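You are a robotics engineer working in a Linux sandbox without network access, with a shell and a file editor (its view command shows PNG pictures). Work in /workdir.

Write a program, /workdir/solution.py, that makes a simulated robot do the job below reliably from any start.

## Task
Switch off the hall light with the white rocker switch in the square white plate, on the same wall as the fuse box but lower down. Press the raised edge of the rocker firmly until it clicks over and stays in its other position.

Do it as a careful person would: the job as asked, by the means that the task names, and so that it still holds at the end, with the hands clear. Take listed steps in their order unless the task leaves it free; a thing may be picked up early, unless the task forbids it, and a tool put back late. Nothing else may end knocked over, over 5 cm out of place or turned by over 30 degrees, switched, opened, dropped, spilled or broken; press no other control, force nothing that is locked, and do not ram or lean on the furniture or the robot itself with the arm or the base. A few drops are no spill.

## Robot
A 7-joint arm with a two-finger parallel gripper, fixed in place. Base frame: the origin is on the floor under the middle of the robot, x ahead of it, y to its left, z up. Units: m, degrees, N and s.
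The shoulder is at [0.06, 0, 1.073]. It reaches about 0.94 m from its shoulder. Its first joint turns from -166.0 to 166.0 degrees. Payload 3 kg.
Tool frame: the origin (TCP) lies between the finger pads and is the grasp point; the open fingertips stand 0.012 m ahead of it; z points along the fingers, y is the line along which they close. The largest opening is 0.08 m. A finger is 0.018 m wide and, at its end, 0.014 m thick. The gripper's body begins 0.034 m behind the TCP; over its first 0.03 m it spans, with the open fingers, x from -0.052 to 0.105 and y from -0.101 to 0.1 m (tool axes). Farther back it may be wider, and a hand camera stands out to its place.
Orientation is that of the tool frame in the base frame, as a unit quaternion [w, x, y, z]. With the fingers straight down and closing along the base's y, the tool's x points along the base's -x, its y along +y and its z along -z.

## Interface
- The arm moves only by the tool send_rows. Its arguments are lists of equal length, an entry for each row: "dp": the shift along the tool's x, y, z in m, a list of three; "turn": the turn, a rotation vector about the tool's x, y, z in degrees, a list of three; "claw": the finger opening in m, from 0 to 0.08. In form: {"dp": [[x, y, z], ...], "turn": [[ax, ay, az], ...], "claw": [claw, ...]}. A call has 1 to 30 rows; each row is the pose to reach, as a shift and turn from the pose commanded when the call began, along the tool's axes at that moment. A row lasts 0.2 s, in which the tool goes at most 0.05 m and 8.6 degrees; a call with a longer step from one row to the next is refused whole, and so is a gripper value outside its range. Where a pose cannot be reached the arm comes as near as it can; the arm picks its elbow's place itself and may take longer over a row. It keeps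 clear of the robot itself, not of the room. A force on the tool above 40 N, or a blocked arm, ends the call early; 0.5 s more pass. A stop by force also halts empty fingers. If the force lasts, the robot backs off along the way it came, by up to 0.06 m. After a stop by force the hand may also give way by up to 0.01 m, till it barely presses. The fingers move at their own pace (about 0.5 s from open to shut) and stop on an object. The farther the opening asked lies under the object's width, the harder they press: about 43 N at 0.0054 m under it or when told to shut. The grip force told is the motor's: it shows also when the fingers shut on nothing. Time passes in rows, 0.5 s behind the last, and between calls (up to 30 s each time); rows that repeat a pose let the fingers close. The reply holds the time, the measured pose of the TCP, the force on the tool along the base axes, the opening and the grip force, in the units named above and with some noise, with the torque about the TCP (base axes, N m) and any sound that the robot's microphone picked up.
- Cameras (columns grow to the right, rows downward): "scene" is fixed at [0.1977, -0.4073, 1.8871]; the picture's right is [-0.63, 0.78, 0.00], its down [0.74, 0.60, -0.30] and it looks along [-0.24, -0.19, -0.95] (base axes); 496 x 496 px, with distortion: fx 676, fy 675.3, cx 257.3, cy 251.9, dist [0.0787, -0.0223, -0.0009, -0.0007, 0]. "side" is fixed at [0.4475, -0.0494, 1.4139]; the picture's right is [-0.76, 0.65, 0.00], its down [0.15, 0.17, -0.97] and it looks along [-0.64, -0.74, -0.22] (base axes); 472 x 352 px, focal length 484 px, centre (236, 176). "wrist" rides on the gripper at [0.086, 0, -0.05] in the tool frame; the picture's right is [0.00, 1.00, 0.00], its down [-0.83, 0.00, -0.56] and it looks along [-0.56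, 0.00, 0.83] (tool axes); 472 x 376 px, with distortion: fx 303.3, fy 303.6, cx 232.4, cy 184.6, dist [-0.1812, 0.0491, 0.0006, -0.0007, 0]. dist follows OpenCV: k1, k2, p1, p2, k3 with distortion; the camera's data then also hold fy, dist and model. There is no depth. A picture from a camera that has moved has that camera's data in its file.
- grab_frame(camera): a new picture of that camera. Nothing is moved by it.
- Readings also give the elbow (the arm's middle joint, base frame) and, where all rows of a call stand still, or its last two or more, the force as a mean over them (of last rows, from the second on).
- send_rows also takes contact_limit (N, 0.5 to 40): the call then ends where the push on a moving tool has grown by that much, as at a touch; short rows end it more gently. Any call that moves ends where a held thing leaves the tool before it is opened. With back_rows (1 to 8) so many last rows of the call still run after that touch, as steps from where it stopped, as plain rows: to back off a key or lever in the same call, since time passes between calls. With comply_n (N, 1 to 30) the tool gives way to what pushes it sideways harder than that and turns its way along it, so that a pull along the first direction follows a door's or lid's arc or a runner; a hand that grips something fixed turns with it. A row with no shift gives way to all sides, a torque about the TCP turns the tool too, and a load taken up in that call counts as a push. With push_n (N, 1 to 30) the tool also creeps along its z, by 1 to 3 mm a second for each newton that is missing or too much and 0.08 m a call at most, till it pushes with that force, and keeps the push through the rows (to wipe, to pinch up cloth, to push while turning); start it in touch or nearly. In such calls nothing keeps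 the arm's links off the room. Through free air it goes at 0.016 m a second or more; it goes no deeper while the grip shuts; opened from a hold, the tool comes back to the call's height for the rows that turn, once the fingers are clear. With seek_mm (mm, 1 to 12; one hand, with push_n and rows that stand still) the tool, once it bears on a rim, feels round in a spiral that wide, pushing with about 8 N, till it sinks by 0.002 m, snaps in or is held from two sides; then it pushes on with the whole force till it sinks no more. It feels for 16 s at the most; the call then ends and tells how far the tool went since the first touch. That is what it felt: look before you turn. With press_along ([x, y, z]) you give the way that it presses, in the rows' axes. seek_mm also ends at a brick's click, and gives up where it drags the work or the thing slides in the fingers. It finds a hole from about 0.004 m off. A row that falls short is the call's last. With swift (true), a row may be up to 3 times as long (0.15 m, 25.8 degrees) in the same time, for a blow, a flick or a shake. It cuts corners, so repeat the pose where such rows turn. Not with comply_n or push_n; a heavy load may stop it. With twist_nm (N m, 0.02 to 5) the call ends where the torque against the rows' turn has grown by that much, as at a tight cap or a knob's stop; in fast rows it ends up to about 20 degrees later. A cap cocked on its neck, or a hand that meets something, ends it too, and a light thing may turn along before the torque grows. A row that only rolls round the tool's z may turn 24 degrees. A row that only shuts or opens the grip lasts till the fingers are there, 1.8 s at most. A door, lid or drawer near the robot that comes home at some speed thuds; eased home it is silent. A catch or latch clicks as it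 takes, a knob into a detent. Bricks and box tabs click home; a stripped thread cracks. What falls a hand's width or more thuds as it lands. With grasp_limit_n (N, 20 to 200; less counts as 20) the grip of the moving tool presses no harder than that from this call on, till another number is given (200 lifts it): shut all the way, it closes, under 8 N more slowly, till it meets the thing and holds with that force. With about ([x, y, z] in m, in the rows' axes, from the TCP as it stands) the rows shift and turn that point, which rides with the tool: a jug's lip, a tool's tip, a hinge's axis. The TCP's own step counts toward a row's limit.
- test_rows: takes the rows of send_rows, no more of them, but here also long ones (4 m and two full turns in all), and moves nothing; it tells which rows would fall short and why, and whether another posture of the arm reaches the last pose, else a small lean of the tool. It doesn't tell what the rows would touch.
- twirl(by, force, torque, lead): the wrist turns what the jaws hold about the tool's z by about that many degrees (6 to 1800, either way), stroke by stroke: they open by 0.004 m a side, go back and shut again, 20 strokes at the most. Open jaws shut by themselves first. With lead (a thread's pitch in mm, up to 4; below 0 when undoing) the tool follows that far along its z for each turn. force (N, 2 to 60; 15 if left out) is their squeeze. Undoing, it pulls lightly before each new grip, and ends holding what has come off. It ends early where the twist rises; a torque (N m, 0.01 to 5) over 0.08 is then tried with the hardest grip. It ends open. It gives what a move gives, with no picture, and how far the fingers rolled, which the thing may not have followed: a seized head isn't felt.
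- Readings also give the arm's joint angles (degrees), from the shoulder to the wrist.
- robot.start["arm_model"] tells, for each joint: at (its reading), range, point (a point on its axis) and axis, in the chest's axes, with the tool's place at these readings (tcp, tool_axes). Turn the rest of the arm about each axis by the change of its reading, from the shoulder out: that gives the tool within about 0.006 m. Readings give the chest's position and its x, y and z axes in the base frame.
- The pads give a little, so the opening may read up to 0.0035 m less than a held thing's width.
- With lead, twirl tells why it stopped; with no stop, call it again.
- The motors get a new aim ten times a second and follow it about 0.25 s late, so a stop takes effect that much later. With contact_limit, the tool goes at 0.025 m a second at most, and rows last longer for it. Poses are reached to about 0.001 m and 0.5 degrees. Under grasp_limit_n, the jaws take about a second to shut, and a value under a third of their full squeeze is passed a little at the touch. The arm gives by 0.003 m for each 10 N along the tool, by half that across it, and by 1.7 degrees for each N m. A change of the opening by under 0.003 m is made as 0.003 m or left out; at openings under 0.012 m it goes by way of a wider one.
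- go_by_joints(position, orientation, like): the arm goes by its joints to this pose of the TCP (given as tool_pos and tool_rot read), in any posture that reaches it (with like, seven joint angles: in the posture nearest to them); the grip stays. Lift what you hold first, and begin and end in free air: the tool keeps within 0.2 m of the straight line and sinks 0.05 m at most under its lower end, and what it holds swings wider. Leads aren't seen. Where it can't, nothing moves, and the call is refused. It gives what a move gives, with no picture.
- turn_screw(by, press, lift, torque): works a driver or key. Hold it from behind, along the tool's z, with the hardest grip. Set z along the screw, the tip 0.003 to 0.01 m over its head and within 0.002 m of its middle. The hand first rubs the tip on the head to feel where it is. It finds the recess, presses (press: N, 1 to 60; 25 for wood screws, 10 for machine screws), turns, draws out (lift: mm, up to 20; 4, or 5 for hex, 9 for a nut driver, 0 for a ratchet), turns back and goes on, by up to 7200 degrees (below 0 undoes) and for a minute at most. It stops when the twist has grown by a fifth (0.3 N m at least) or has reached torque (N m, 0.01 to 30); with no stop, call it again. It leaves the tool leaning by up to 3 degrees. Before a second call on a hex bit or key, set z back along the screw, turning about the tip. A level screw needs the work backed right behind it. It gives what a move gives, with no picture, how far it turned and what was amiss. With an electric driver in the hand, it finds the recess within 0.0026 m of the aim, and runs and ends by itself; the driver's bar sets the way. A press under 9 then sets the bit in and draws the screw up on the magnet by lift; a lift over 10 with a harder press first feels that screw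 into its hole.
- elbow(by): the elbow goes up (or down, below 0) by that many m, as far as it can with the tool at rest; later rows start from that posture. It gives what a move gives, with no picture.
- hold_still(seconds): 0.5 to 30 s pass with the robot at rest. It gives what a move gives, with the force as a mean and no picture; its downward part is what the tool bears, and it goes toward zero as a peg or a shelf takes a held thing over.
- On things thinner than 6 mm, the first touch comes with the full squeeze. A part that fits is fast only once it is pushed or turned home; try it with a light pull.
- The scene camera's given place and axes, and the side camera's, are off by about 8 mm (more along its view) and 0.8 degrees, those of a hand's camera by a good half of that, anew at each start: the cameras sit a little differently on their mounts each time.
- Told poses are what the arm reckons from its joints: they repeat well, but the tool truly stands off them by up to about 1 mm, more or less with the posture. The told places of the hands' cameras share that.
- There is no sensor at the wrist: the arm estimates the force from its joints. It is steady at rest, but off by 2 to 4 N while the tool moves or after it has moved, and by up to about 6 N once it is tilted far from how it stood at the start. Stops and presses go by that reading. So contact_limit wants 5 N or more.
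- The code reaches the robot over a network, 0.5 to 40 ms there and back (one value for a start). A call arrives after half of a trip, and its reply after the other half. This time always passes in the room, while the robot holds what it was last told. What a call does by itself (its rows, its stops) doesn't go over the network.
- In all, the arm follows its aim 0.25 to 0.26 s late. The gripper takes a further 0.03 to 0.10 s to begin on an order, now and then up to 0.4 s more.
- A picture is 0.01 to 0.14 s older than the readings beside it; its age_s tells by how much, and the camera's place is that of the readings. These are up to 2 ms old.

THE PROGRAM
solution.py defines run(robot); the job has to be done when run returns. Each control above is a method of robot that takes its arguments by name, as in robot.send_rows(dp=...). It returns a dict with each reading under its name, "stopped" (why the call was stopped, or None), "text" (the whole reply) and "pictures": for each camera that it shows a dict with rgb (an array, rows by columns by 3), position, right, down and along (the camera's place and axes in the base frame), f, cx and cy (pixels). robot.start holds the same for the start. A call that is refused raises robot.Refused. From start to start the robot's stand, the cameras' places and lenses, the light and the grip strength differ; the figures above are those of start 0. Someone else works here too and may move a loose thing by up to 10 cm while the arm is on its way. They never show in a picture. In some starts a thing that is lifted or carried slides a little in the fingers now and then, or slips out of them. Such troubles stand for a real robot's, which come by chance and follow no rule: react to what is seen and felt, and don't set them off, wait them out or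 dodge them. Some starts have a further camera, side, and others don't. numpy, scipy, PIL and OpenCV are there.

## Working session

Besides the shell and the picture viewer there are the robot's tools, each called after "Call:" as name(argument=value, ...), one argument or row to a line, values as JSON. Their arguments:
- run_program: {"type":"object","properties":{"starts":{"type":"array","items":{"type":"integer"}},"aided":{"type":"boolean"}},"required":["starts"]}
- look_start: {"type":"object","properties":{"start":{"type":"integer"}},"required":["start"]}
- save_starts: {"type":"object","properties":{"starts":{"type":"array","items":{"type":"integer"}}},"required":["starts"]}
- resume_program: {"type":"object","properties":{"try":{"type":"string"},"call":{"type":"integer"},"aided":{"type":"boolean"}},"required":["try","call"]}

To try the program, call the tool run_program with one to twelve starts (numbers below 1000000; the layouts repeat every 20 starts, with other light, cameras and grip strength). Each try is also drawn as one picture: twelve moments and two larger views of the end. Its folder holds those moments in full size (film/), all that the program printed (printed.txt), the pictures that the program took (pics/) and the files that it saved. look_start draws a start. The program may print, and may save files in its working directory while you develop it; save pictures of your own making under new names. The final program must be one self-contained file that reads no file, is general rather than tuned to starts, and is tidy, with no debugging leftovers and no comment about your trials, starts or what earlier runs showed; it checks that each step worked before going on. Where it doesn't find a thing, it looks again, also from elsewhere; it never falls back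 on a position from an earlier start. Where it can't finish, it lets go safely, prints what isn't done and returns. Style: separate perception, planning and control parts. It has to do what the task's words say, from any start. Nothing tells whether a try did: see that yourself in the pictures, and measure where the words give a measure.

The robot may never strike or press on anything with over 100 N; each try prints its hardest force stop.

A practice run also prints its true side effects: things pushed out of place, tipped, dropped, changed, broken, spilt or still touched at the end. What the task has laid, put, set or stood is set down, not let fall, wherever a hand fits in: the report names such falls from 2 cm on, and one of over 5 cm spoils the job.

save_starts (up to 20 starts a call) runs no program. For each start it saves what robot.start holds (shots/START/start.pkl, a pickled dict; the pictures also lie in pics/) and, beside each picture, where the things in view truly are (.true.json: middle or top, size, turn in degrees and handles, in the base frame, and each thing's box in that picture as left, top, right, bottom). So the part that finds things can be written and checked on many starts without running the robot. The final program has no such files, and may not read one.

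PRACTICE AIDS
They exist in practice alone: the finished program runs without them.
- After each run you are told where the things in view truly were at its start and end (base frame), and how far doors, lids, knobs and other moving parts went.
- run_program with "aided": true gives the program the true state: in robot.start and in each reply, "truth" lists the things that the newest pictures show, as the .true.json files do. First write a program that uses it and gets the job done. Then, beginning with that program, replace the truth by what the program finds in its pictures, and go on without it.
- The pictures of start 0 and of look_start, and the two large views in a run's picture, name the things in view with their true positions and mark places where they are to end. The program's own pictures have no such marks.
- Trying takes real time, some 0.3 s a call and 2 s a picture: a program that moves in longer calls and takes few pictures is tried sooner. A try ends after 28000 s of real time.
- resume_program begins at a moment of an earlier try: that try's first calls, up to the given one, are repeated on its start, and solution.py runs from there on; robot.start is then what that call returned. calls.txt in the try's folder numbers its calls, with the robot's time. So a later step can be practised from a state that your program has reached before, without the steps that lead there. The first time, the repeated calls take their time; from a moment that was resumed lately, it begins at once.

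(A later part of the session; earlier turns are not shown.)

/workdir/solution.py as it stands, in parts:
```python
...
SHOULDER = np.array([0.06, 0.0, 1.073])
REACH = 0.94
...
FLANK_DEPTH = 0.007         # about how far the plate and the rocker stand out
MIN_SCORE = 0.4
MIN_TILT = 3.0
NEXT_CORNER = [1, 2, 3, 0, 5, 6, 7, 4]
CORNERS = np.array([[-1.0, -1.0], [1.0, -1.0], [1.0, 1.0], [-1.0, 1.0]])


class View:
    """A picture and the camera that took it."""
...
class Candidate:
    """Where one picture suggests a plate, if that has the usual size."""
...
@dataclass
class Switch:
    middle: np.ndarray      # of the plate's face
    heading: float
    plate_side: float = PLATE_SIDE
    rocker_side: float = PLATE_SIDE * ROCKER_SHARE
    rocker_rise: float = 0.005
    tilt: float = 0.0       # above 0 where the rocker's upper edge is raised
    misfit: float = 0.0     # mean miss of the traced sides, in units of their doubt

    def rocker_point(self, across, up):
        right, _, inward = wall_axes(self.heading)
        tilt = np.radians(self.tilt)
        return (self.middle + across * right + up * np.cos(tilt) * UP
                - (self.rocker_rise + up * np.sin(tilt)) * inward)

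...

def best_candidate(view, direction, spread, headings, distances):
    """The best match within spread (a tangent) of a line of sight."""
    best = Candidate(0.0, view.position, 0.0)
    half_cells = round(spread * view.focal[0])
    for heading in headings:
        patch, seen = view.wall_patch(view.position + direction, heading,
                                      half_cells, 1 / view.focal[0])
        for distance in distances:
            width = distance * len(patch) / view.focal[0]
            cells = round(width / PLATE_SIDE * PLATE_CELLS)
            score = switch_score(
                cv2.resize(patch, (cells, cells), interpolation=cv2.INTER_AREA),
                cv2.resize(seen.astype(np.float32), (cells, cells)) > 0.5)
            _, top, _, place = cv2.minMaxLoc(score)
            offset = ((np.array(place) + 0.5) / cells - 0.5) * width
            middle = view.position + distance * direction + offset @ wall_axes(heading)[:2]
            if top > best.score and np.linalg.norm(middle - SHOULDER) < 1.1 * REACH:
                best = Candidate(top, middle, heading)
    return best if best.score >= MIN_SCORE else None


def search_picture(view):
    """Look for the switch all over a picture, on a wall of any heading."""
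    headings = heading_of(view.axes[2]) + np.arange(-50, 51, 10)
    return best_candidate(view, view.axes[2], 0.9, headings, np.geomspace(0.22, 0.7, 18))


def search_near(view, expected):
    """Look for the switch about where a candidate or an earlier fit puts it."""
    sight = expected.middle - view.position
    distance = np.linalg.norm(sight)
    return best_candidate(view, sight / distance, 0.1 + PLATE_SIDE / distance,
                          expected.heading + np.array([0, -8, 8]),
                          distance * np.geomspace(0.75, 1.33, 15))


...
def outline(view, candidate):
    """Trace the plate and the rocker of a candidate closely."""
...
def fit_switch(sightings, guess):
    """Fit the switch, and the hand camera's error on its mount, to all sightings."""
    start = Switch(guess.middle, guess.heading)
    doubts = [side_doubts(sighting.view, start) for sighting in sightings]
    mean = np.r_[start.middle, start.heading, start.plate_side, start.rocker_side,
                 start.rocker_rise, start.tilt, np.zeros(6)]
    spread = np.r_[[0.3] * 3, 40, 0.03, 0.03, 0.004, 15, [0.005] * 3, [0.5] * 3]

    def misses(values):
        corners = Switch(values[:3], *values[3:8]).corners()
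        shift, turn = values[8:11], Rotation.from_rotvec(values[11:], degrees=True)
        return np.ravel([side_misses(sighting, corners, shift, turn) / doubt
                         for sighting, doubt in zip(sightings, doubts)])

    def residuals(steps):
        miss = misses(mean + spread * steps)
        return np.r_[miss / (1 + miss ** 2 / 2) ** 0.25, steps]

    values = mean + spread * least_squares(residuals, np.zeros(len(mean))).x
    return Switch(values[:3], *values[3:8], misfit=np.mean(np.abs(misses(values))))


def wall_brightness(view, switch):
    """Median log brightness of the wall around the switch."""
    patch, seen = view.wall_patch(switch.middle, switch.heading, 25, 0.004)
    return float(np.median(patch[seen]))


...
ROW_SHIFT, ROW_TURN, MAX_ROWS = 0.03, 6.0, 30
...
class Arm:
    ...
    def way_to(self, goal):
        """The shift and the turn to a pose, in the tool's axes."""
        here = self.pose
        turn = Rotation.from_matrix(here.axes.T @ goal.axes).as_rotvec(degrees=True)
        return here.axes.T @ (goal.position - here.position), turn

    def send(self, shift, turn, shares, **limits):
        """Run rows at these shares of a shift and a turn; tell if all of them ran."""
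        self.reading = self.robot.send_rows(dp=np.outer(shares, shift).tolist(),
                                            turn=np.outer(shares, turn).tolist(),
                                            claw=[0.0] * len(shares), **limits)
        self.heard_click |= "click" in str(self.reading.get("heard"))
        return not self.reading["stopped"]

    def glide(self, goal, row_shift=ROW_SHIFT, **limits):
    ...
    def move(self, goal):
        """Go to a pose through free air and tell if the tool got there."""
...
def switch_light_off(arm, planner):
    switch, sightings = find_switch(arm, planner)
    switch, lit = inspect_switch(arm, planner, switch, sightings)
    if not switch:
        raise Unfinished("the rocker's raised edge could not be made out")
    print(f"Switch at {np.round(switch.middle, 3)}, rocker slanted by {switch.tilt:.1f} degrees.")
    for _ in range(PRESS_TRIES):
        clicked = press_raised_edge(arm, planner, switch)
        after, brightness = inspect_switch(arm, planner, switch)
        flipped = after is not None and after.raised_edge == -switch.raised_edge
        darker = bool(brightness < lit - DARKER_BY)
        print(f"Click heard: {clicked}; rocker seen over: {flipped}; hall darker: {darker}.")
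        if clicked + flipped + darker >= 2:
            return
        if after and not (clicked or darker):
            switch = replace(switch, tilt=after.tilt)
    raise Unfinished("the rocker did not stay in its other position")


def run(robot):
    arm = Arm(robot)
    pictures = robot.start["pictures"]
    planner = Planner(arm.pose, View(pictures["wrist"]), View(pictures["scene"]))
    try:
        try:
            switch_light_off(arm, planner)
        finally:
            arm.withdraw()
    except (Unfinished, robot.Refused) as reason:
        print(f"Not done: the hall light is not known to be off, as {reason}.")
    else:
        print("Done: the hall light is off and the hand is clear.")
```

```bash
cd /workdir; cat > dev/replay.py <<'E'
import numpy as np,sys,glob,json,cv2,re
sys.path.insert(0,'.')
import solution as S
np.set_printoptions(precision=1,suppress=True,linewidth=200)
noise,blur,gain=[float(a) for a in sys.argv[2:5]] if len(sys.argv)>2 else (0,0,1)
rng=np.random.default_rng(0)
def load(f):
    p=json.load(open(f.replace('.png','.json'))); im=cv2.imread(f)[:,:,::-1].astype('f4')
    if blur: im=cv2.GaussianBlur(im,(0,0),blur)
    p['rgb']=np.clip(im*gain+noise*rng.standard_normal(im.shape[:2])[...,None],0,255); return S.View(p)
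def show(f): return '%s hd %.1f pl %.1f tilt %.1f mis %.2f'%(f.middle*1000,f.heading,f.plate_side*1e3,f.tilt,f.misfit)
for d in sorted(glob.glob(sys.argv[1])):
    V=[load(f) for f in sorted(glob.glob(d+'/pics/*_wrist.png'))[1:]]
    k=S.search_picture(V[0])
    if not k: print(d,'none'); continue
    k2=S.search_near(V[1],k)
    if not k2: print(d,'none2'); continue
    sg=[S.outline(V[0],k),S.outline(V[1],k2)]; f=S.fit_switch(sg,k); m2=f.misfit
    ks=[S.search_near(v,f) for v in V[2:5]]; g=S.fit_switch(sg+[S.outline(v,c) for v,c in zip(V[2:5],ks) if c],f)
    ka=[S.search_near(v,g) for v in V[-3:]]; sa=[S.outline(v,c) for v,c in zip(V[-3:],ka) if c]; h=S.fit_switch(sa,g) if sa else g
    print(d[9:],len(V),' '.join('%.2f'%(c.score if c else 0) for c in [k,k2]+ks+ka),'| m2 %.2f'%m2,show(g),'| %.1f %.2f'%(h.tilt,h.misfit),'dark %.2f'%(np.median([S.wall_brightness(v,g) for v in V[-3:]])-np.median([S.wall_brightness(v,g) for v in V[2:5]])))
E
python3 dev/replay.py 'runs/010_*'; echo; python3 dev/replay.py 'runs/010_*' 5 1 0.7
```

```text
start1042 11 0.84 0.61 0.62 0.60 0.68 0.00 0.54 0.43 | m2 0.59 [  31.6 -733.8 1120.2] hd -89.9 pl 78.4 tilt 7.3 mis 0.67 | -5.8 0.52 dark -1.21
start1149 8 0.87 0.84 0.57 0.62 0.69 0.64 0.50 0.63 | m2 0.42 [  80.  -732.4 1120.7] hd -90.3 pl 79.6 tilt 6.5 mis 0.90 | -6.1 1.44 dark -0.92
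start123 8 0.89 0.87 0.58 0.62 0.70 0.63 0.48 0.69 | m2 0.49 [  80.7 -733.7 1120.1] hd -90.2 pl 79.2 tilt 6.9 mis 0.58 | -6.3 1.35 dark -0.89
start1259 8 0.88 0.81 0.63 0.61 0.74 0.60 0.47 0.59 | m2 0.47 [  31.  -733.1 1120. ] hd -89.9 pl 79.4 tilt 6.3 mis 0.80 | -6.3 1.62 dark -1.00
start226 8 0.89 0.87 0.57 0.63 0.68 0.66 0.52 0.66 | m2 0.43 [  79.8 -731.9 1120.7] hd -90.2 pl 79.4 tilt 7.4 mis 0.63 | -6.2 1.30 dark -0.95
start333 11 0.81 0.82 0.56 0.57 0.69 0.00 0.62 0.63 | m2 0.50 [  29.  -735.1 1119.9] hd -91.2 pl 79.7 tilt 7.2 mis 1.08 | -7.6 0.58 dark -0.83
start434 8 0.87 0.82 0.59 0.61 0.68 0.59 0.41 0.64 | m2 0.61 [  27.4 -783.  1120.9] hd -90.7 pl 79.5 tilt 7.7 mis 0.86 | -5.9 0.72 dark -1.03
start535 8 0.89 0.70 0.59 0.59 0.72 0.63 0.53 0.60 | m2 0.51 [  30.7 -735.8 1118.7] hd -89.7 pl 80.0 tilt 7.3 mis 0.92 | -3.7 0.98 dark -1.01
start636 8 0.80 0.79 0.58 0.55 0.67 0.55 0.47 0.63 | m2 0.53 [  29.6 -784.5 1118.6] hd -90.0 pl 79.7 tilt 4.9 mis 0.90 | -6.6 0.64 dark -0.93
start737 8 0.89 0.83 0.58 0.66 0.67 0.60 0.50 0.63 | m2 0.41 [  29.2 -733.5 1120.1] hd -90.2 pl 79.9 tilt 6.8 mis 0.74 | -5.3 1.33 dark -0.87
start838 8 0.87 0.79 0.60 0.66 0.74 0.60 0.51 0.64 | m2 0.42 [  29.6 -784.5 1119.9] hd -89.5 pl 78.8 tilt 6.6 mis 0.68 | -7.0 0.74 dark -0.94
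start941 8 0.88 0.80 0.66 0.63 0.78 0.70 0.54 0.69 | m2 0.50 [  30.1 -779.4 1121.7] hd -90.2 pl 79.0 tilt 6.9 mis 0.85 | -4.5 0.88 dark -0.87

start1042 11 0.69 0.44 0.56 0.53 0.63 0.00 0.00 0.00 | m2 0.90 [  31.6 -734.1 1120.1] hd -90.3 pl 78.7 tilt 9.1 mis 0.78 | 9.1 0.78 dark -1.20
start1149 8 0.66 0.63 0.51 0.53 0.64 0.00 0.00 0.00 | m2 0.49 [  80.5 -732.3 1121.2] hd -90.3 pl 79.5 tilt 5.9 mis 0.75 | 5.9 0.75 dark -0.90
start123 8 0.70 0.61 0.53 0.55 0.65 0.42 0.00 0.40 | m2 0.73 [  80.8 -733.6 1119.8] hd -90.1 pl 78.8 tilt 5.3 mis 0.95 | -7.1 0.66 dark -0.87
start1259 8 0.71 0.61 0.58 0.55 0.70 0.00 0.00 0.00 | m2 0.59 [  30.8 -732.7 1119.9] hd -90.1 pl 79.0 tilt 6.7 mis 0.73 | 6.7 0.73 dark -0.99
start226 8 0.68 0.57 0.51 0.56 0.61 0.00 0.00 0.00 | m2 0.76 [  79.7 -730.7 1121.4] hd -90.3 pl 79.1 tilt 6.4 mis 0.89 | 6.4 0.89 dark -0.93
start333 11 0.64 0.60 0.49 0.51 0.62 0.00 0.00 0.00 | m2 0.63 [  29.2 -735.6 1119.6] hd -90.3 pl 79.7 tilt 6.9 mis 1.20 | 6.9 1.20 dark -0.82
start434 8 0.62 0.48 0.53 0.51 0.65 0.00 0.00 0.00 | m2 0.63 [  27.5 -782.7 1121.2] hd -90.1 pl 79.4 tilt 6.4 mis 1.45 | 6.4 1.45 dark -1.03
start535 8 0.76 0.47 0.51 0.56 0.69 0.00 0.00 0.00 | m2 0.84 [  30.8 -734.7 1119.8] hd -90.0 pl 80.3 tilt 6.9 mis 0.84 | 6.9 0.84 dark -0.99
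start636 8 0.61 0.63 0.56 0.50 0.65 0.00 0.00 0.47 | m2 0.59 [  29.8 -786.4 1117.7] hd -90.6 pl 79.9 tilt 6.5 mis 0.96 | -7.1 0.28 dark -0.91
start737 8 0.76 0.63 0.51 0.61 0.63 0.00 0.00 0.41 | m2 0.57 [  29.3 -733.8 1119.9] hd -89.8 pl 79.4 tilt 5.4 mis 0.79 | -6.3 0.58 dark -0.86
start838 8 0.57 0.45 0.54 0.58 0.69 0.00 0.00 0.41 | m2 0.73 [  29.6 -783.5 1120.3] hd -89.7 pl 78.5 tilt 5.5 mis 0.97 | -5.9 0.58 dark -0.92
start941 8 0.58 0.43 0.59 0.58 0.71 0.43 0.00 0.42 | m2 0.68 [  30.  -778.3 1122.3] hd -89.9 pl 79.3 tilt 4.3 mis 0.89 | -7.6 0.57 dark -0.86
```

View /workdir/runs/010_start941/film.png

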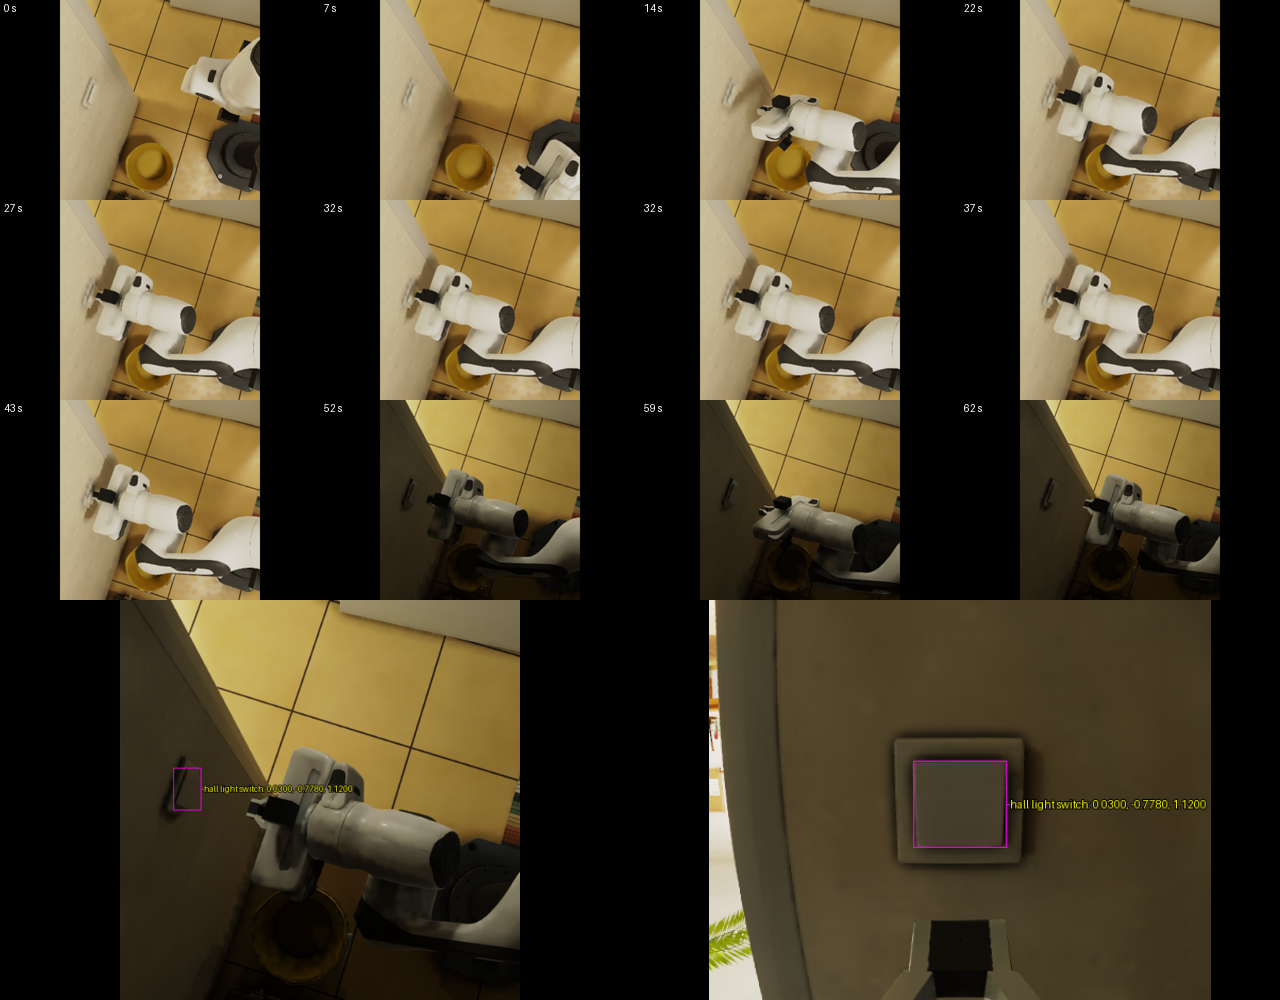

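```bash
cd /workdir; python3 - <<'E'
s=open('solution.py').read()
def rep(a,b):
    global s
    assert s.count(a)==1,a
    s=s.replace(a,b)
rep("MIN_SCORE = 0.4\nMIN_TILT = 3.0\n","SCORE_ANYWHERE = 0.35       # least match in a whole picture\nSCORE_EXPECTED = 0.25       # least match where the switch is expected\nMIN_TILT = 3.0              # least slant that tells the raised edge\n")
rep("def best_candidate(view, direction, spread, headings, distances):","def best_candidate(view, direction, spread, headings, distances, least_score):")
rep("    best = Candidate(0.0, view.position, 0.0)\n","    best = None\n")
rep("""            if top > best.score and np.linalg.norm(middle - SHOULDER) < 1.1 * REACH:
                best = Candidate(top, middle, heading)
    return best if best.score >= MIN_SCORE else None""","""            if top > least_score and np.linalg.norm(middle - SHOULDER) < 1.1 * REACH:
                best, least_score = Candidate(top, middle, heading), top
    return best""")
rep("    return best_candidate(view, view.axes[2], 0.9, headings, np.geomspace(0.22, 0.7, 18))","    return best_candidate(view, view.axes[2], 0.9, headings,\n                          np.geomspace(0.22, 0.7, 18), SCORE_ANYWHERE)")
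rep("distance * np.geomspace(0.75, 1.33, 15))","distance * np.geomspace(0.75, 1.33, 15), SCORE_EXPECTED)")
rep("""NEXT_CORNER = [1, 2, 3, 0, 5, 6, 7, 4]
CORNERS = np.array([[-1.0, -1.0], [1.0, -1.0], [1.0, 1.0], [-1.0, 1.0]])
""","""CORNERS = np.array([[-1.0, -1.0], [1.0, -1.0], [1.0, 1.0], [-1.0, 1.0]])
NEXT_CORNER = [1, 2, 3, 0, 5, 6, 7, 4]      # round the plate, then round the rocker
""")
rep('''class Switch:
    middle''','''class Switch:
    """A square plate on a wall, with a square rocker that slants up or down."""
    middle''')
rep("    rocker_rise: float = 0.005\n","    rocker_rise: float = 0.005      # of the rocker's middle over the plate\n")
rep("Done: the hall light is off and the hand is clear.","Done: the rocker is switched over and the hand is clear.")
rep("        if clicked + flipped + darker >= 2:","        # Any two signs will do, as one of them then tells how things stand now.\n        if clicked + flipped + darker >= 2:")
rep("        if after and not (clicked or darker):","        # A press that changed nothing may have been on the lowered edge.\n        if after and not (clicked or darker):")
rep("    mean = np.r_[start.middle","    # The switch's eight figures, then the camera's shift and turn on its mount.\n    mean = np.r_[start.middle")
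open('solution.py','w').write(s)
E
python3 dev/replay.py 'runs/010_*' | cut -c1-150; python3 dev/replay.py 'runs/010_*' 5 1 0.7 | cut -c1-150; awk 'length>99' solution.py; sed -n '40,60p;330,560p' solution.py
```

```text
start1042 11 0.84 0.61 0.62 0.60 0.68 0.25 0.54 0.43 | m2 0.59 [  31.6 -733.8 1120.2] hd -89.9 pl 78.4 tilt 7.3 mis 0.67 | -6.5 0.59 dark -1.21
start1149 8 0.87 0.84 0.57 0.62 0.69 0.64 0.50 0.63 | m2 0.42 [  80.  -732.4 1120.7] hd -90.3 pl 79.6 tilt 6.5 mis 0.90 | -6.1 1.44 dark -0.92
start123 8 0.89 0.87 0.58 0.62 0.70 0.63 0.48 0.69 | m2 0.49 [  80.7 -733.7 1120.1] hd -90.2 pl 79.2 tilt 6.9 mis 0.58 | -6.3 1.35 dark -0.89
start1259 8 0.88 0.81 0.63 0.61 0.74 0.60 0.47 0.59 | m2 0.47 [  31.  -733.1 1120. ] hd -89.9 pl 79.4 tilt 6.3 mis 0.80 | -6.3 1.62 dark -1.00
start226 8 0.89 0.87 0.57 0.63 0.68 0.66 0.52 0.66 | m2 0.43 [  79.8 -731.9 1120.7] hd -90.2 pl 79.4 tilt 7.4 mis 0.63 | -6.2 1.30 dark -0.95
start333 11 0.81 0.82 0.56 0.57 0.69 0.00 0.62 0.63 | m2 0.50 [  29.  -735.1 1119.9] hd -91.2 pl 79.7 tilt 7.2 mis 1.08 | -7.6 0.58 dark -0.83
start434 8 0.87 0.82 0.59 0.61 0.68 0.59 0.41 0.64 | m2 0.61 [  27.4 -783.  1120.9] hd -90.7 pl 79.5 tilt 7.7 mis 0.86 | -5.9 0.72 dark -1.03
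start535 8 0.89 0.70 0.59 0.59 0.72 0.63 0.53 0.60 | m2 0.51 [  30.7 -735.8 1118.7] hd -89.7 pl 80.0 tilt 7.3 mis 0.92 | -3.7 0.98 dark -1.01
start636 8 0.80 0.79 0.58 0.55 0.67 0.55 0.47 0.63 | m2 0.53 [  29.6 -784.5 1118.6] hd -90.0 pl 79.7 tilt 4.9 mis 0.90 | -6.6 0.64 dark -0.93
start737 8 0.89 0.83 0.58 0.66 0.67 0.60 0.50 0.63 | m2 0.41 [  29.2 -733.5 1120.1] hd -90.2 pl 79.9 tilt 6.8 mis 0.74 | -5.3 1.33 dark -0.87
start838 8 0.87 0.79 0.60 0.66 0.74 0.60 0.51 0.64 | m2 0.42 [  29.6 -784.5 1119.9] hd -89.5 pl 78.8 tilt 6.6 mis 0.68 | -7.0 0.74 dark -0.94
start941 8 0.88 0.80 0.66 0.63 0.78 0.70 0.54 0.69 | m2 0.50 [  30.1 -779.4 1121.7] hd -90.2 pl 79.0 tilt 6.9 mis 0.85 | -4.5 0.88 dark -0.87
start1042 11 0.69 0.44 0.56 0.53 0.63 0.00 0.00 0.00 | m2 0.90 [  31.6 -734.1 1120.1] hd -90.3 pl 78.7 tilt 9.1 mis 0.78 | 9.1 0.78 dark -1.20
start1149 8 0.66 0.63 0.51 0.53 0.64 0.40 0.00 0.39 | m2 0.49 [  80.5 -732.3 1121.2] hd -90.3 pl 79.5 tilt 5.9 mis 0.75 | -2.0 1.01 dark -0.90
start123 8 0.70 0.61 0.53 0.55 0.65 0.42 0.00 0.40 | m2 0.73 [  80.8 -733.6 1119.8] hd -90.1 pl 78.8 tilt 5.3 mis 0.95 | -7.1 0.66 dark -0.87
start1259 8 0.71 0.61 0.58 0.55 0.70 0.29 0.00 0.30 | m2 0.59 [  30.8 -732.7 1119.9] hd -90.1 pl 79.0 tilt 6.7 mis 0.73 | -6.3 0.50 dark -0.99
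start226 8 0.68 0.57 0.51 0.56 0.61 0.37 0.00 0.35 | m2 0.76 [  79.7 -730.7 1121.4] hd -90.3 pl 79.1 tilt 6.4 mis 0.89 | -6.4 0.47 dark -0.93
start333 11 0.64 0.60 0.49 0.51 0.62 0.00 0.34 0.39 | m2 0.63 [  29.2 -735.6 1119.6] hd -90.3 pl 79.7 tilt 6.9 mis 1.20 | -9.9 0.63 dark -0.82
start434 8 0.62 0.48 0.53 0.51 0.65 0.29 0.00 0.34 | m2 0.63 [  27.5 -782.7 1121.2] hd -90.1 pl 79.4 tilt 6.4 mis 1.45 | -6.4 0.52 dark -1.03
start535 8 0.76 0.47 0.51 0.56 0.69 0.36 0.26 0.28 | m2 0.84 [  30.8 -734.7 1119.8] hd -90.0 pl 80.3 tilt 6.9 mis 0.84 | -7.1 0.61 dark -0.99
start636 8 0.61 0.63 0.56 0.50 0.65 0.36 0.30 0.47 | m2 0.59 [  29.8 -786.4 1117.7] hd -90.6 pl 79.9 tilt 6.5 mis 0.96 | -6.3 0.65 dark -0.91
start737 8 0.76 0.63 0.51 0.61 0.63 0.37 0.29 0.41 | m2 0.57 [  29.3 -733.8 1119.9] hd -89.8 pl 79.4 tilt 5.4 mis 0.79 | -6.8 0.64 dark -0.86
start838 8 0.57 0.45 0.54 0.58 0.69 0.37 0.30 0.41 | m2 0.73 [  29.6 -783.5 1120.3] hd -89.7 pl 78.5 tilt 5.5 mis 0.97 | -7.4 0.65 dark -0.92
start941 8 0.58 0.43 0.59 0.58 0.71 0.43 0.00 0.42 | m2 0.68 [  30.  -778.3 1122.3] hd -89.9 pl 79.3 tilt 4.3 mis 0.89 | -7.6 0.57 dark -0.86
# ----------------------------------------------------------------------------

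PLATE_SIDE = 0.08           # a usual wall plate; the fit measures the real one
ROCKER_SHARE = 0.68         # the rocker's side as a share of the plate's
PLATE_CELLS = 40            # the plate's side in cells of the search grid
EDGE_SLOPE = 0.02           # change of log brightness per cell at a clear edge
FLANK_DEPTH = 0.007         # about how far the plate and the rocker stand out
SCORE_ANYWHERE = 0.35       # least match in a whole picture
SCORE_EXPECTED = 0.25       # least match where the switch is expected
MIN_TILT = 3.0              # least slant that tells the raised edge
CORNERS = np.array([[-1.0, -1.0], [1.0, -1.0], [1.0, 1.0], [-1.0, 1.0]])
NEXT_CORNER = [1, 2, 3, 0, 5, 6, 7, 4]      # round the plate, then round the rocker


class View:
    """A picture and the camera that took it."""

    def __init__(self, picture):
        self.position = np.array(picture["position"], float)
        axes = np.array([picture["right"], picture["down"], picture["along"]])
        self.axes = Rotation.from_matrix(axes).as_matrix()
    position: np.ndarray
    axes: np.ndarray        # columns: the tool's x, y and z

    def shifted(self, shift):
        return Pose(self.position + shift, self.axes)


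def tool_axes(heading, pitch, roll=0.0):
    """Fingers along the heading and dipped by pitch; unrolled, the camera is below."""
    ahead, dip = wall_axes(heading)[2], np.radians(pitch)
    z = np.cos(dip) * ahead - np.sin(dip) * UP
    x = -np.sin(dip) * ahead - np.cos(dip) * UP
    rolled = Rotation.from_euler("z", roll, degrees=True).as_matrix()
    return np.column_stack([x, np.cross(z, x), z]) @ rolled


class Planner:
    """Tool poses for searching, looking and pressing."""

    def __init__(self, tool, hand_view, scene_view):
        self.camera_place = tool.axes.T @ (hand_view.position - tool.position)
        self.camera_sight = tool.axes.T @ hand_view.axes[2]
        # The fixed camera is aimed at the workplace, so the search begins there.
        sight = scene_view.axes[2]
        watched = scene_view.position + sight * (sight @ (tool.position - scene_view.position))
        self.first_heading = heading_of(watched - SHOULDER)

    def survey_poses(self):
        for height, pitch in SURVEY_LEVELS:
            for pan in SURVEY_PANS:
                heading = self.first_heading + pan
                place = SHOULDER + SURVEY_RADIUS * wall_axes(heading)[2] + height * UP
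                yield Pose(place, tool_axes(heading, pitch))

    def look_at(self, point, distance, axes):
        return Pose(point - axes @ (self.camera_place + distance * self.camera_sight), axes)

    def second_look(self, view, candidate):
        """As far from the candidate as before, but a step toward its front."""
        sight = candidate.middle - view.position
        distance, heading = np.linalg.norm(sight), heading_of(sight)
        side = np.copysign(1, np.sin(np.radians(candidate.heading - heading)))
        pitch = np.degrees(np.arcsin(-sight[2] / distance) + np.arccos(self.camera_sight[2]))
        return self.look_at(candidate.middle, distance,
                            tool_axes(heading + side * PARALLAX, pitch))

    def close_looks(self, switch, distance, pitch, rolls):
        """Rolling the hand shows the rocker's slant and the camera's mounting error."""
        return [self.look_at(switch.middle, distance, tool_axes(switch.heading, pitch, roll))
                for roll in rolls]

    @staticmethod
    def touch_poses(switch):
        """Poses that put the fingertips on the raised edge, the best one first."""
        spot = switch.rocker_point(0, switch.raised_edge * PRESS_LEVER * switch.rocker_side)
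        for pitch in PRESS_PITCHES:
            axes = tool_axes(switch.heading, pitch)
            yield Pose(spot - axes @ FINGERTIP_EDGE, axes)


# ----------------------------------------------------------------------------
# Control
# ----------------------------------------------------------------------------

ROW_SHIFT, ROW_TURN, MAX_ROWS = 0.03, 6.0, 30
STAND_OFF = 0.04            # before the rocker, where a press begins and ends
CREEP_FROM = 0.01           # before the rocker, where the small steps begin
CREEP_STEP = 0.0008         # slow, since the rocker ends on a hard stop
CREEP_LIMIT = 0.04          # takes in the rocker's travel and the arm's give
MAX_PUSH = 35.0
WITHDRAW_TRIES = 3


class Arm:
    """Moves the tool with shut fingers and keeps the latest readings."""

    def __init__(self, robot):
        self.robot = robot
        self.reading = robot.start
        self.heard_click = False
        self.way_out = None

    @property
    def pose(self):
        w, x, y, z = self.reading["tool_rot"]
        return Pose(np.array(self.reading["tool_pos"]),
                    Rotation.from_quat([x, y, z, w]).as_matrix())

    def look(self):
        return View(self.robot.grab_frame(camera="wrist")["pictures"]["wrist"])

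    def way_to(self, goal):
        """The shift and the turn to a pose, in the tool's axes."""
        here = self.pose
        turn = Rotation.from_matrix(here.axes.T @ goal.axes).as_rotvec(degrees=True)
        return here.axes.T @ (goal.position - here.position), turn

    def send(self, shift, turn, shares, **limits):
        """Run rows at these shares of a shift and a turn; tell if all of them ran."""
        self.reading = self.robot.send_rows(dp=np.outer(shares, shift).tolist(),
                                            turn=np.outer(shares, turn).tolist(),
                                            claw=[0.0] * len(shares), **limits)
        self.heard_click |= "click" in str(self.reading.get("heard"))
        return not self.reading["stopped"]

    def glide(self, goal, row_shift=ROW_SHIFT, **limits):
        shift, turn = self.way_to(goal)
        rows = int(max(np.linalg.norm(shift) / row_shift, np.linalg.norm(turn) / ROW_TURN)) + 1
        sent = min(rows, MAX_ROWS - 1)
        shares = np.r_[1:sent + 1, sent] / rows
        if not self.send(shift, turn, shares, **limits):
            return False
        return sent == rows or self.glide(goal, row_shift, **limits)

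    def move(self, goal):
        """Go to a pose through free air and tell if the tool got there."""
        origin = self.pose
        if not self.glide(goal):
            if not self.glide(origin):
                raise Unfinished("the arm is blocked")
            return False
        shift, turn = self.way_to(goal)
        return np.linalg.norm(shift) < 0.004 and np.linalg.norm(turn) < 3

    def press(self, touch, inward):
        """From the stand-off, push in small steps until it clicks; tell if it did."""
        self.heard_click = False
        self.way_out = touch.shifted(-STAND_OFF * inward)
        resting = np.array(self.reading["wrist_force"])
        self.glide(touch.shifted(-CREEP_FROM * inward), row_shift=0.002, contact_limit=10)
        step = self.pose.axes.T @ inward * CREEP_STEP
        for _ in range(round(CREEP_LIMIT / CREEP_STEP)):
            push = (resting - self.reading["wrist_force"]) @ inward
            if self.heard_click or push > MAX_PUSH:
                break
            if not self.send(step, np.zeros(3), [0.25, 0.5, 0.75, 1.0]):
                break
        self.withdraw()
        return self.heard_click

    def withdraw(self):
        """Take the fingers slowly straight off the switch, if they are at it."""
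        way_out, self.way_out = self.way_out, None
        if way_out is None:
            return
        for _ in range(WITHDRAW_TRIES):
            if self.glide(way_out, row_shift=0.0015):
                return
        raise Unfinished("the hand does not come clear of the switch")


# ----------------------------------------------------------------------------
# The job
# ----------------------------------------------------------------------------

PRESS_TRIES = 3
DARKER_BY = 0.25            # in log brightness


def sight_switch(arm, pose, expected):
    """Look from a pose; give the picture and what it shows of the switch."""
    arm.move(pose)
    view = arm.look()
    candidate = search_near(view, expected)
    return view, [outline(view, candidate)] if candidate else []


def find_switch(arm, planner):
    """Pan along the walls until two views agree on a switch within reach."""
    for pose in planner.survey_poses():
        arm.move(pose)
        view = arm.look()
        candidate = search_picture(view)
        if not candidate:
            continue
        _, second = sight_switch(arm, planner.second_look(view, candidate), candidate)
        if second:
            sightings = [outline(view, candidate)] + second
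            switch = fit_switch(sightings, candidate)
            if switch.plausible:
                return switch, sightings
    raise Unfinished("no rocker switch was found within reach")


def inspect_switch(arm, planner, expected, earlier=()):
    """Look closely until the rocker's slant is clear.

    Gives the fitted switch, or None, and the brightness of the wall around it.
    """
    close, brightness = [], []
    for distance, pitch, rolls in CLOSE_LOOKS:
        for pose in planner.close_looks(expected, distance, pitch, rolls):
            view, found = sight_switch(arm, pose, expected)
            close += found
            brightness.append(wall_brightness(view, expected))
        if len(close) >= 3:
            switch = fit_switch([*earlier, *close], expected)
            if switch.plausible and switch.raised_edge:
                return switch, np.median(brightness)
    return None, np.median(brightness)


def press_raised_edge(arm, planner, switch):
    """Press once and tell if the rocker clicked."""
    inward = wall_axes(switch.heading)[2]
    for touch in planner.touch_poses(switch):
        if arm.move(touch.shifted(-STAND_OFF * inward)):
            if arm.reading["finger_gap"] > 0.005:
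                raise Unfinished("the fingers do not shut")
            return arm.press(touch, inward)
    raise Unfinished("the rocker is out of reach")


def switch_light_off(arm, planner):
    switch, sightings = find_switch(arm, planner)
    switch, lit = inspect_switch(arm, planner, switch, sightings)
    if not switch:
        raise Unfinished("the rocker's raised edge could not be made out")
    print(f"Switch at {np.round(switch.middle, 3)}, rocker slanted by {switch.tilt:.1f} degrees.")
    for _ in range(PRESS_TRIES):
        clicked = press_raised_edge(arm, planner, switch)
        after, brightness = inspect_switch(arm, planner, switch)
        flipped = after is not None and after.raised_edge == -switch.raised_edge
        darker = bool(brightness < lit - DARKER_BY)
        print(f"Click heard: {clicked}; rocker seen over: {flipped}; hall darker: {darker}.")
        # Any two signs will do, as one of them then tells how things stand now.
        if clicked + flipped + darker >= 2:
            return
        # A press that changed nothing may have been on the lowered edge.
        if after and not (clicked or darker):
            switch = replace(switch, tilt=after.tilt)
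```

```bash
cd /workdir; python3 - <<'E'
s=open('solution.py').read()
a=s.index("    def glide(self"); b=s.index("    def move(self")
s=s[:a]+'''    def glide(self, goal, row_shift=ROW_SHIFT, **limits):
        """Go straight to a pose and settle there; tell if nothing stopped the tool."""
        shift, turn = self.way_to(goal)
        rows = int(max(np.linalg.norm(shift) / row_shift, np.linalg.norm(turn) / ROW_TURN)) + 1
        for left in range(rows, 0, 1 - MAX_ROWS):
            sent = min(left, MAX_ROWS - 1)
            if not self.send(*self.way_to(goal), np.r_[1:sent + 1, sent] / left, **limits):
                return False
        return True

'''+s[b:]
open('solution.py','w').write(s)
E
python3 -c "import runpy; runpy.run_path('solution.py')"; cp solution.py dev/v3.py
```

```text
(no output)
```

Call:
run_program(
  starts=[20400,31501,42602,53704,64805,75907,86008,97110,108211,219312,330415,441519],
)

```text
start 20400: the program ran to its end; ended at 56 s after 32 calls; force stops 0; side effects: none; picture: runs/011_start20400/film.png
truly, at the start (base frame, m): hall light switch middle [0.08, -0.728, 1.12], turned to 7.0 degrees (shut -7.0, open 7.0); fuse box cover middle [0.6, -0.627, 1.357], turned to -0.0 degrees (shut 0.0, open 100.0)
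truly, at the end (base frame, m): hall light switch middle [0.08, -0.728, 1.12], turned to -6.9 degrees (shut -7.0, open 7.0)
truly, parts that move: hall light switch turns from -7 (shut) to 7 (open) degrees: 7 at the start, -6.9 to 7 on the way, -6.9 at the end; fuse box cover turns from 0 (shut) to 100 (open) degrees: -0 at the start, -0 to -0 on the way, -0 at the end
Switch at [ 0.079 -0.734  1.119], rocker slanted by 6.3 degrees.
Click heard: True; rocker seen over: True; hall darker: True.
Done: the rocker is switched over and the hand is clear.

start 31501: the program ran to its end; ended at 53 s after 31 calls; force stops 0; side effects: none; picture: runs/011_start31501/film.png
truly, at the start (base frame, m): hall light switch middle [0.03, -0.778, 1.12], turned to 7.0 degrees (shut -7.0, open 7.0); fuse box oven breaker middle [0.46, -0.697, 1.379], turned to 28.0 degrees (shut -28.0, open 28.0); fuse box cover middle [0.55, -0.677, 1.357], turned to -0.0 degrees (shut 0.0, open 100.0)
truly, at the end (base frame, m): hall light switch middle [0.03, -0.778, 1.12], turned to -6.9 degrees (shut -7.0, open 7.0)
truly, parts that move: hall light switch turns from -7 (shut) to 7 (open) degrees: 7 at the start, -6.9 to 7 on the way, -6.9 at the end; fuse box oven breaker turns from -28 (shut) to 28 (open) degrees: 28 at the start, 28 to 28 on the way, 28 at the end; fuse box cover turns from 0 (shut) to 100 (open) degrees: -0 at the start, -0 to -0 on the way, -0 at the end
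Switch at [ 0.029 -0.784  1.12 ], rocker slanted by 4.9 degrees.
Click heard: True; rocker seen over: True; hall darker: True.
Done: the rocker is switched over and the hand is clear.

start 42602: the program ran to its end; ended at 54 s after 31 calls; force stops 0; side effects: none; picture: runs/011_start42602/film.png
truly, at the start (base frame, m): hall light switch middle [0.03, -0.728, 1.12], turned to 7.0 degrees (shut -7.0, open 7.0); fuse box cover middle [0.55, -0.627, 1.357], turned to -0.0 degrees (shut 0.0, open 100.0)
truly, at the end (base frame, m): hall light switch middle [0.03, -0.728, 1.12], turned to -6.9 degrees (shut -7.0, open 7.0)
truly, parts that move: hall light switch turns from -7 (shut) to 7 (open) degrees: 7 at the start, -6.9 to 7 on the way, -6.9 at the end; fuse box cover turns from 0 (shut) to 100 (open) degrees: -0 at the start, -0 to -0 on the way, -0 at the end
Switch at [ 0.029 -0.735  1.119], rocker slanted by 6.7 degrees.
Click heard: True; rocker seen over: True; hall darker: True.
Done: the rocker is switched over and the hand is clear.

start 53704: the program ran to its end; ended at 69 s after 42 calls; force stops 0; side effects: none; picture: runs/011_start53704/film.png
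truly, at the start (base frame, m): hall light switch middle [0.03, -0.778, 1.12], turned to 7.0 degrees (shut -7.0, open 7.0)
truly, at the end (base frame, m): hall light switch middle [0.03, -0.778, 1.12], turned to -6.9 degrees (shut -7.0, open 7.0)
truly, parts that move: hall light switch turns from -7 (shut) to 7 (open) degrees: 7 at the start, -6.9 to 7 on the way, -6.9 at the end
Switch at [ 0.03  -0.78   1.121], rocker slanted by 4.8 degrees.
Click heard: True; rocker seen over: True; hall darker: True.
Done: the rocker is switched over and the hand is clear.

start 64805: the program ran to its end; ended at 56 s after 33 calls; force stops 0; side effects: none; picture: runs/011_start64805/film.png
truly, at the start (base frame, m): hall light switch middle [0.03, -0.728, 1.12], turned to 7.0 degrees (shut -7.0, open 7.0)
truly, at the end (base frame, m): hall light switch middle [0.03, -0.728, 1.12], turned to -6.9 degrees (shut -7.0, open 7.0)
truly, parts that move: hall light switch turns from -7 (shut) to 7 (open) degrees: 7 at the start, -6.9 to 7 on the way, -6.9 at the end
Switch at [ 0.029 -0.733  1.121], rocker slanted by 6.3 degrees.
Click heard: True; rocker seen over: True; hall darker: True.
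Done: the rocker is switched over and the hand is clear.

start 75907: the program ran to its end; ended at 76 s after 46 calls; force stops 0; side effects: none; picture: runs/011_start75907/film.png
truly, at the start (base frame, m): hall light switch middle [0.03, -0.778, 1.12], turned to 7.0 degrees (shut -7.0, open 7.0)
truly, at the end (base frame, m): hall light switch middle [0.03, -0.778, 1.12], turned to -6.9 degrees (shut -7.0, open 7.0)
truly, parts that move: hall light switch turns from -7 (shut) to 7 (open) degrees: 7 at the start, -6.9 to 7 on the way, -6.9 at the end
Switch at [ 0.031 -0.781  1.121], rocker slanted by 5.7 degrees.
Click heard: True; rocker seen over: False; hall darker: True.
Done: the rocker is switched over and the hand is clear.

start 86008: the program ran to its end; ended at 50 s after 29 calls; force stops 0; side effects: none; picture: runs/011_start86008/film.png
truly, at the start (base frame, m): hall light switch middle [0.03, -0.728, 1.12], turned to 7.0 degrees (shut -7.0, open 7.0)
truly, at the end (base frame, m): hall light switch middle [0.03, -0.728, 1.12], turned to -6.9 degrees (shut -7.0, open 7.0)
truly, parts that move: hall light switch turns from -7 (shut) to 7 (open) degrees: 7 at the start, -6.9 to 7 on the way, -6.9 at the end
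Switch at [ 0.031 -0.735  1.119], rocker slanted by 5.4 degrees.
Click heard: True; rocker seen over: True; hall darker: True.
Done: the rocker is switched over and the hand is clear.

start 97110: the program ran to its end; ended at 52 s after 29 calls; force stops 0; side effects: none; picture: runs/011_start97110/film.png
truly, at the start (base frame, m): hall light switch middle [0.03, -0.778, 1.12], turned to 7.0 degrees (shut -7.0, open 7.0); fuse box cover middle [0.55, -0.676, 1.357], turned to -0.0 degrees (shut 0.0, open 100.0)
truly, at the end (base frame, m): hall light switch middle [0.03, -0.778, 1.12], turned to -6.9 degrees (shut -7.0, open 7.0)
truly, parts that move: hall light switch turns from -7 (shut) to 7 (open) degrees: 7 at the start, -6.9 to 7 on the way, -6.9 at the end; fuse box cover turns from 0 (shut) to 100 (open) degrees: -0 at the start, -0 to -0 on the way, -0 at the end
Switch at [ 0.029 -0.786  1.119], rocker slanted by 6.7 degrees.
Click heard: True; rocker seen over: True; hall darker: True.
Done: the rocker is switched over and the hand is clear.

start 108211: the program ran to its end; ended at 51 s after 29 calls; force stops 0; side effects: none; picture: runs/011_start108211/film.png
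truly, at the start (base frame, m): hall light switch middle [0.03, -0.728, 1.12], turned to 7.0 degrees (shut -7.0, open 7.0)
truly, at the end (base frame, m): hall light switch middle [0.03, -0.728, 1.12], turned to -6.9 degrees (shut -7.0, open 7.0)
truly, parts that move: hall light switch turns from -7 (shut) to 7 (open) degrees: 7 at the start, -6.9 to 7 on the way, -6.9 at the end
Switch at [ 0.031 -0.735  1.119], rocker slanted by 6.6 degrees.
Click heard: True; rocker seen over: True; hall darker: True.
Done: the rocker is switched over and the hand is clear.

start 219312: the program ran to its end; ended at 56 s after 33 calls; force stops 0; side effects: none; picture: runs/011_start219312/film.png
truly, at the start (base frame, m): hall light switch middle [0.03, -0.778, 1.12], turned to 7.0 degrees (shut -7.0, open 7.0)
truly, at the end (base frame, m): hall light switch middle [0.03, -0.778, 1.12], turned to -6.9 degrees (shut -7.0, open 7.0)
truly, parts that move: hall light switch turns from -7 (shut) to 7 (open) degrees: 7 at the start, -6.9 to 7 on the way, -6.9 at the end
Switch at [ 0.031 -0.782  1.12 ], rocker slanted by 7.3 degrees.
Click heard: True; rocker seen over: True; hall darker: True.
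Done: the rocker is switched over and the hand is clear.

start 330415: the program ran to its end; ended at 54 s after 31 calls; force stops 0; side effects: none; picture: runs/011_start330415/film.png
truly, at the start (base frame, m): hall light switch middle [0.03, -0.728, 1.12], turned to 7.0 degrees (shut -7.0, open 7.0); fuse box oven breaker middle [0.46, -0.647, 1.379], turned to 28.0 degrees (shut -28.0, open 28.0)
truly, at the end (base frame, m): hall light switch middle [0.03, -0.728, 1.12], turned to -6.9 degrees (shut -7.0, open 7.0)
truly, parts that move: hall light switch turns from -7 (shut) to 7 (open) degrees: 7 at the start, -6.9 to 7 on the way, -6.9 at the end; fuse box oven breaker turns from -28 (shut) to 28 (open) degrees: 28 at the start, 28 to 28 on the way, 28 at the end
Switch at [ 0.03  -0.735  1.12 ], rocker slanted by 7.2 degrees.
Click heard: True; rocker seen over: True; hall darker: True.
Done: the rocker is switched over and the hand is clear.

start 441519: the program ran to its end; ended at 57 s after 33 calls; force stops 0; side effects: none; picture: runs/011_start441519/film.png
truly, at the start (base frame, m): hall light switch middle [0.03, -0.728, 1.12], turned to 7.0 degrees (shut -7.0, open 7.0)
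truly, at the end (base frame, m): hall light switch middle [0.03, -0.728, 1.12], turned to -7.0 degrees (shut -7.0, open 7.0)
truly, parts that move: hall light switch turns from -7 (shut) to 7 (open) degrees: 7 at the start, -7 to 7 on the way, -7 at the end
Switch at [ 0.031 -0.733  1.121], rocker slanted by 6.4 degrees.
Click heard: True; rocker seen over: True; hall darker: True.
Done: the rocker is switched over and the hand is clear.
```

```bash
cd /workdir; python3 - <<'E'
import cv2,glob,numpy as np
fs=sorted(glob.glob('runs/011_start75907/pics/*_wrist.png'))[3:]
ims=[cv2.resize(cv2.imread(f),None,fx=.75,fy=.75,interpolation=cv2.INTER_AREA) for f in fs]
print(len(ims),[round(float(np.median(i))) for i in ims])
cv2.imwrite('dev/v.png',np.vstack([np.hstack(ims[i:i+3]) for i in range(0,12,3)]))
E
python3 dev/replay.py 'runs/011_*' | cut -c1-150
```

```text
12 [135, 129, 140, 6, 7, 7, 3, 6, 6, 7, 6, 6]
start108211 8 0.88 0.82 0.60 0.55 0.69 0.62 0.47 0.61 | m2 0.48 [  31.2 -735.4 1119.4] hd -90.3 pl 79.4 tilt 6.6 mis 0.81 | -6.5 1.12 dark -0.95
start20400 8 0.88 0.86 0.59 0.62 0.67 0.59 0.45 0.60 | m2 0.42 [  78.7 -733.8 1119.4] hd -90.3 pl 80.0 tilt 6.3 mis 0.63 | -6.5 0.72 dark -0.92
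start219312 8 0.87 0.83 0.63 0.62 0.70 0.64 0.56 0.64 | m2 0.45 [  30.7 -782.3 1120.1] hd -90.8 pl 79.7 tilt 7.3 mis 0.84 | -6.0 1.18 dark -0.92
start31501 8 0.88 0.78 0.63 0.70 0.79 0.63 0.36 0.65 | m2 0.38 [  29.  -783.7 1120.4] hd -90.0 pl 78.7 tilt 4.9 mis 0.93 | -5.8 0.76 dark -0.87
start330415 8 0.89 0.79 0.58 0.59 0.69 0.67 0.56 0.65 | m2 0.54 [  29.7 -734.7 1119.6] hd -90.0 pl 79.0 tilt 7.2 mis 0.69 | -6.3 1.54 dark -0.98
start42602 8 0.90 0.85 0.59 0.61 0.69 0.58 0.52 0.66 | m2 0.48 [  29.4 -735.4 1119.1] hd -90.5 pl 79.9 tilt 6.7 mis 0.81 | -6.7 0.73 dark -0.88
start441519 8 0.89 0.88 0.55 0.57 0.69 0.69 0.54 0.66 | m2 0.44 [  31.1 -732.6 1120.7] hd -90.6 pl 79.4 tilt 6.4 mis 0.84 | -5.5 1.43 dark -0.89
start53704 11 0.84 0.79 0.57 0.53 0.65 0.26 0.52 0.60 | m2 0.58 [  29.8 -780.1 1120.6] hd -90.1 pl 78.8 tilt 4.8 mis 0.79 | -6.0 0.73 dark -1.62
start64805 8 0.88 0.80 0.60 0.58 0.70 0.61 0.43 0.68 | m2 0.48 [  29.3 -732.6 1120.7] hd -90.1 pl 79.0 tilt 6.3 mis 0.79 | -6.3 0.69 dark -0.97
start75907 14 0.84 0.82 0.55 0.49 0.67 0.00 0.00 0.29 | m2 0.63 [  30.9 -781.  1120.7] hd -90.0 pl 79.3 tilt 5.7 mis 0.93 | -6.0 0.23 dark -2.50
start86008 8 0.89 0.86 0.54 0.62 0.67 0.60 0.55 0.61 | m2 0.36 [  31.5 -734.6 1119.1] hd -89.2 pl 79.8 tilt 5.4 mis 0.80 | -5.6 1.43 dark -0.96
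start97110 8 0.88 0.87 0.60 0.53 0.68 0.58 0.49 0.65 | m2 0.41 [  29.3 -785.6 1118.6] hd -90.5 pl 79.8 tilt 6.7 mis 0.72 | -6.8 0.60 dark -0.94
```

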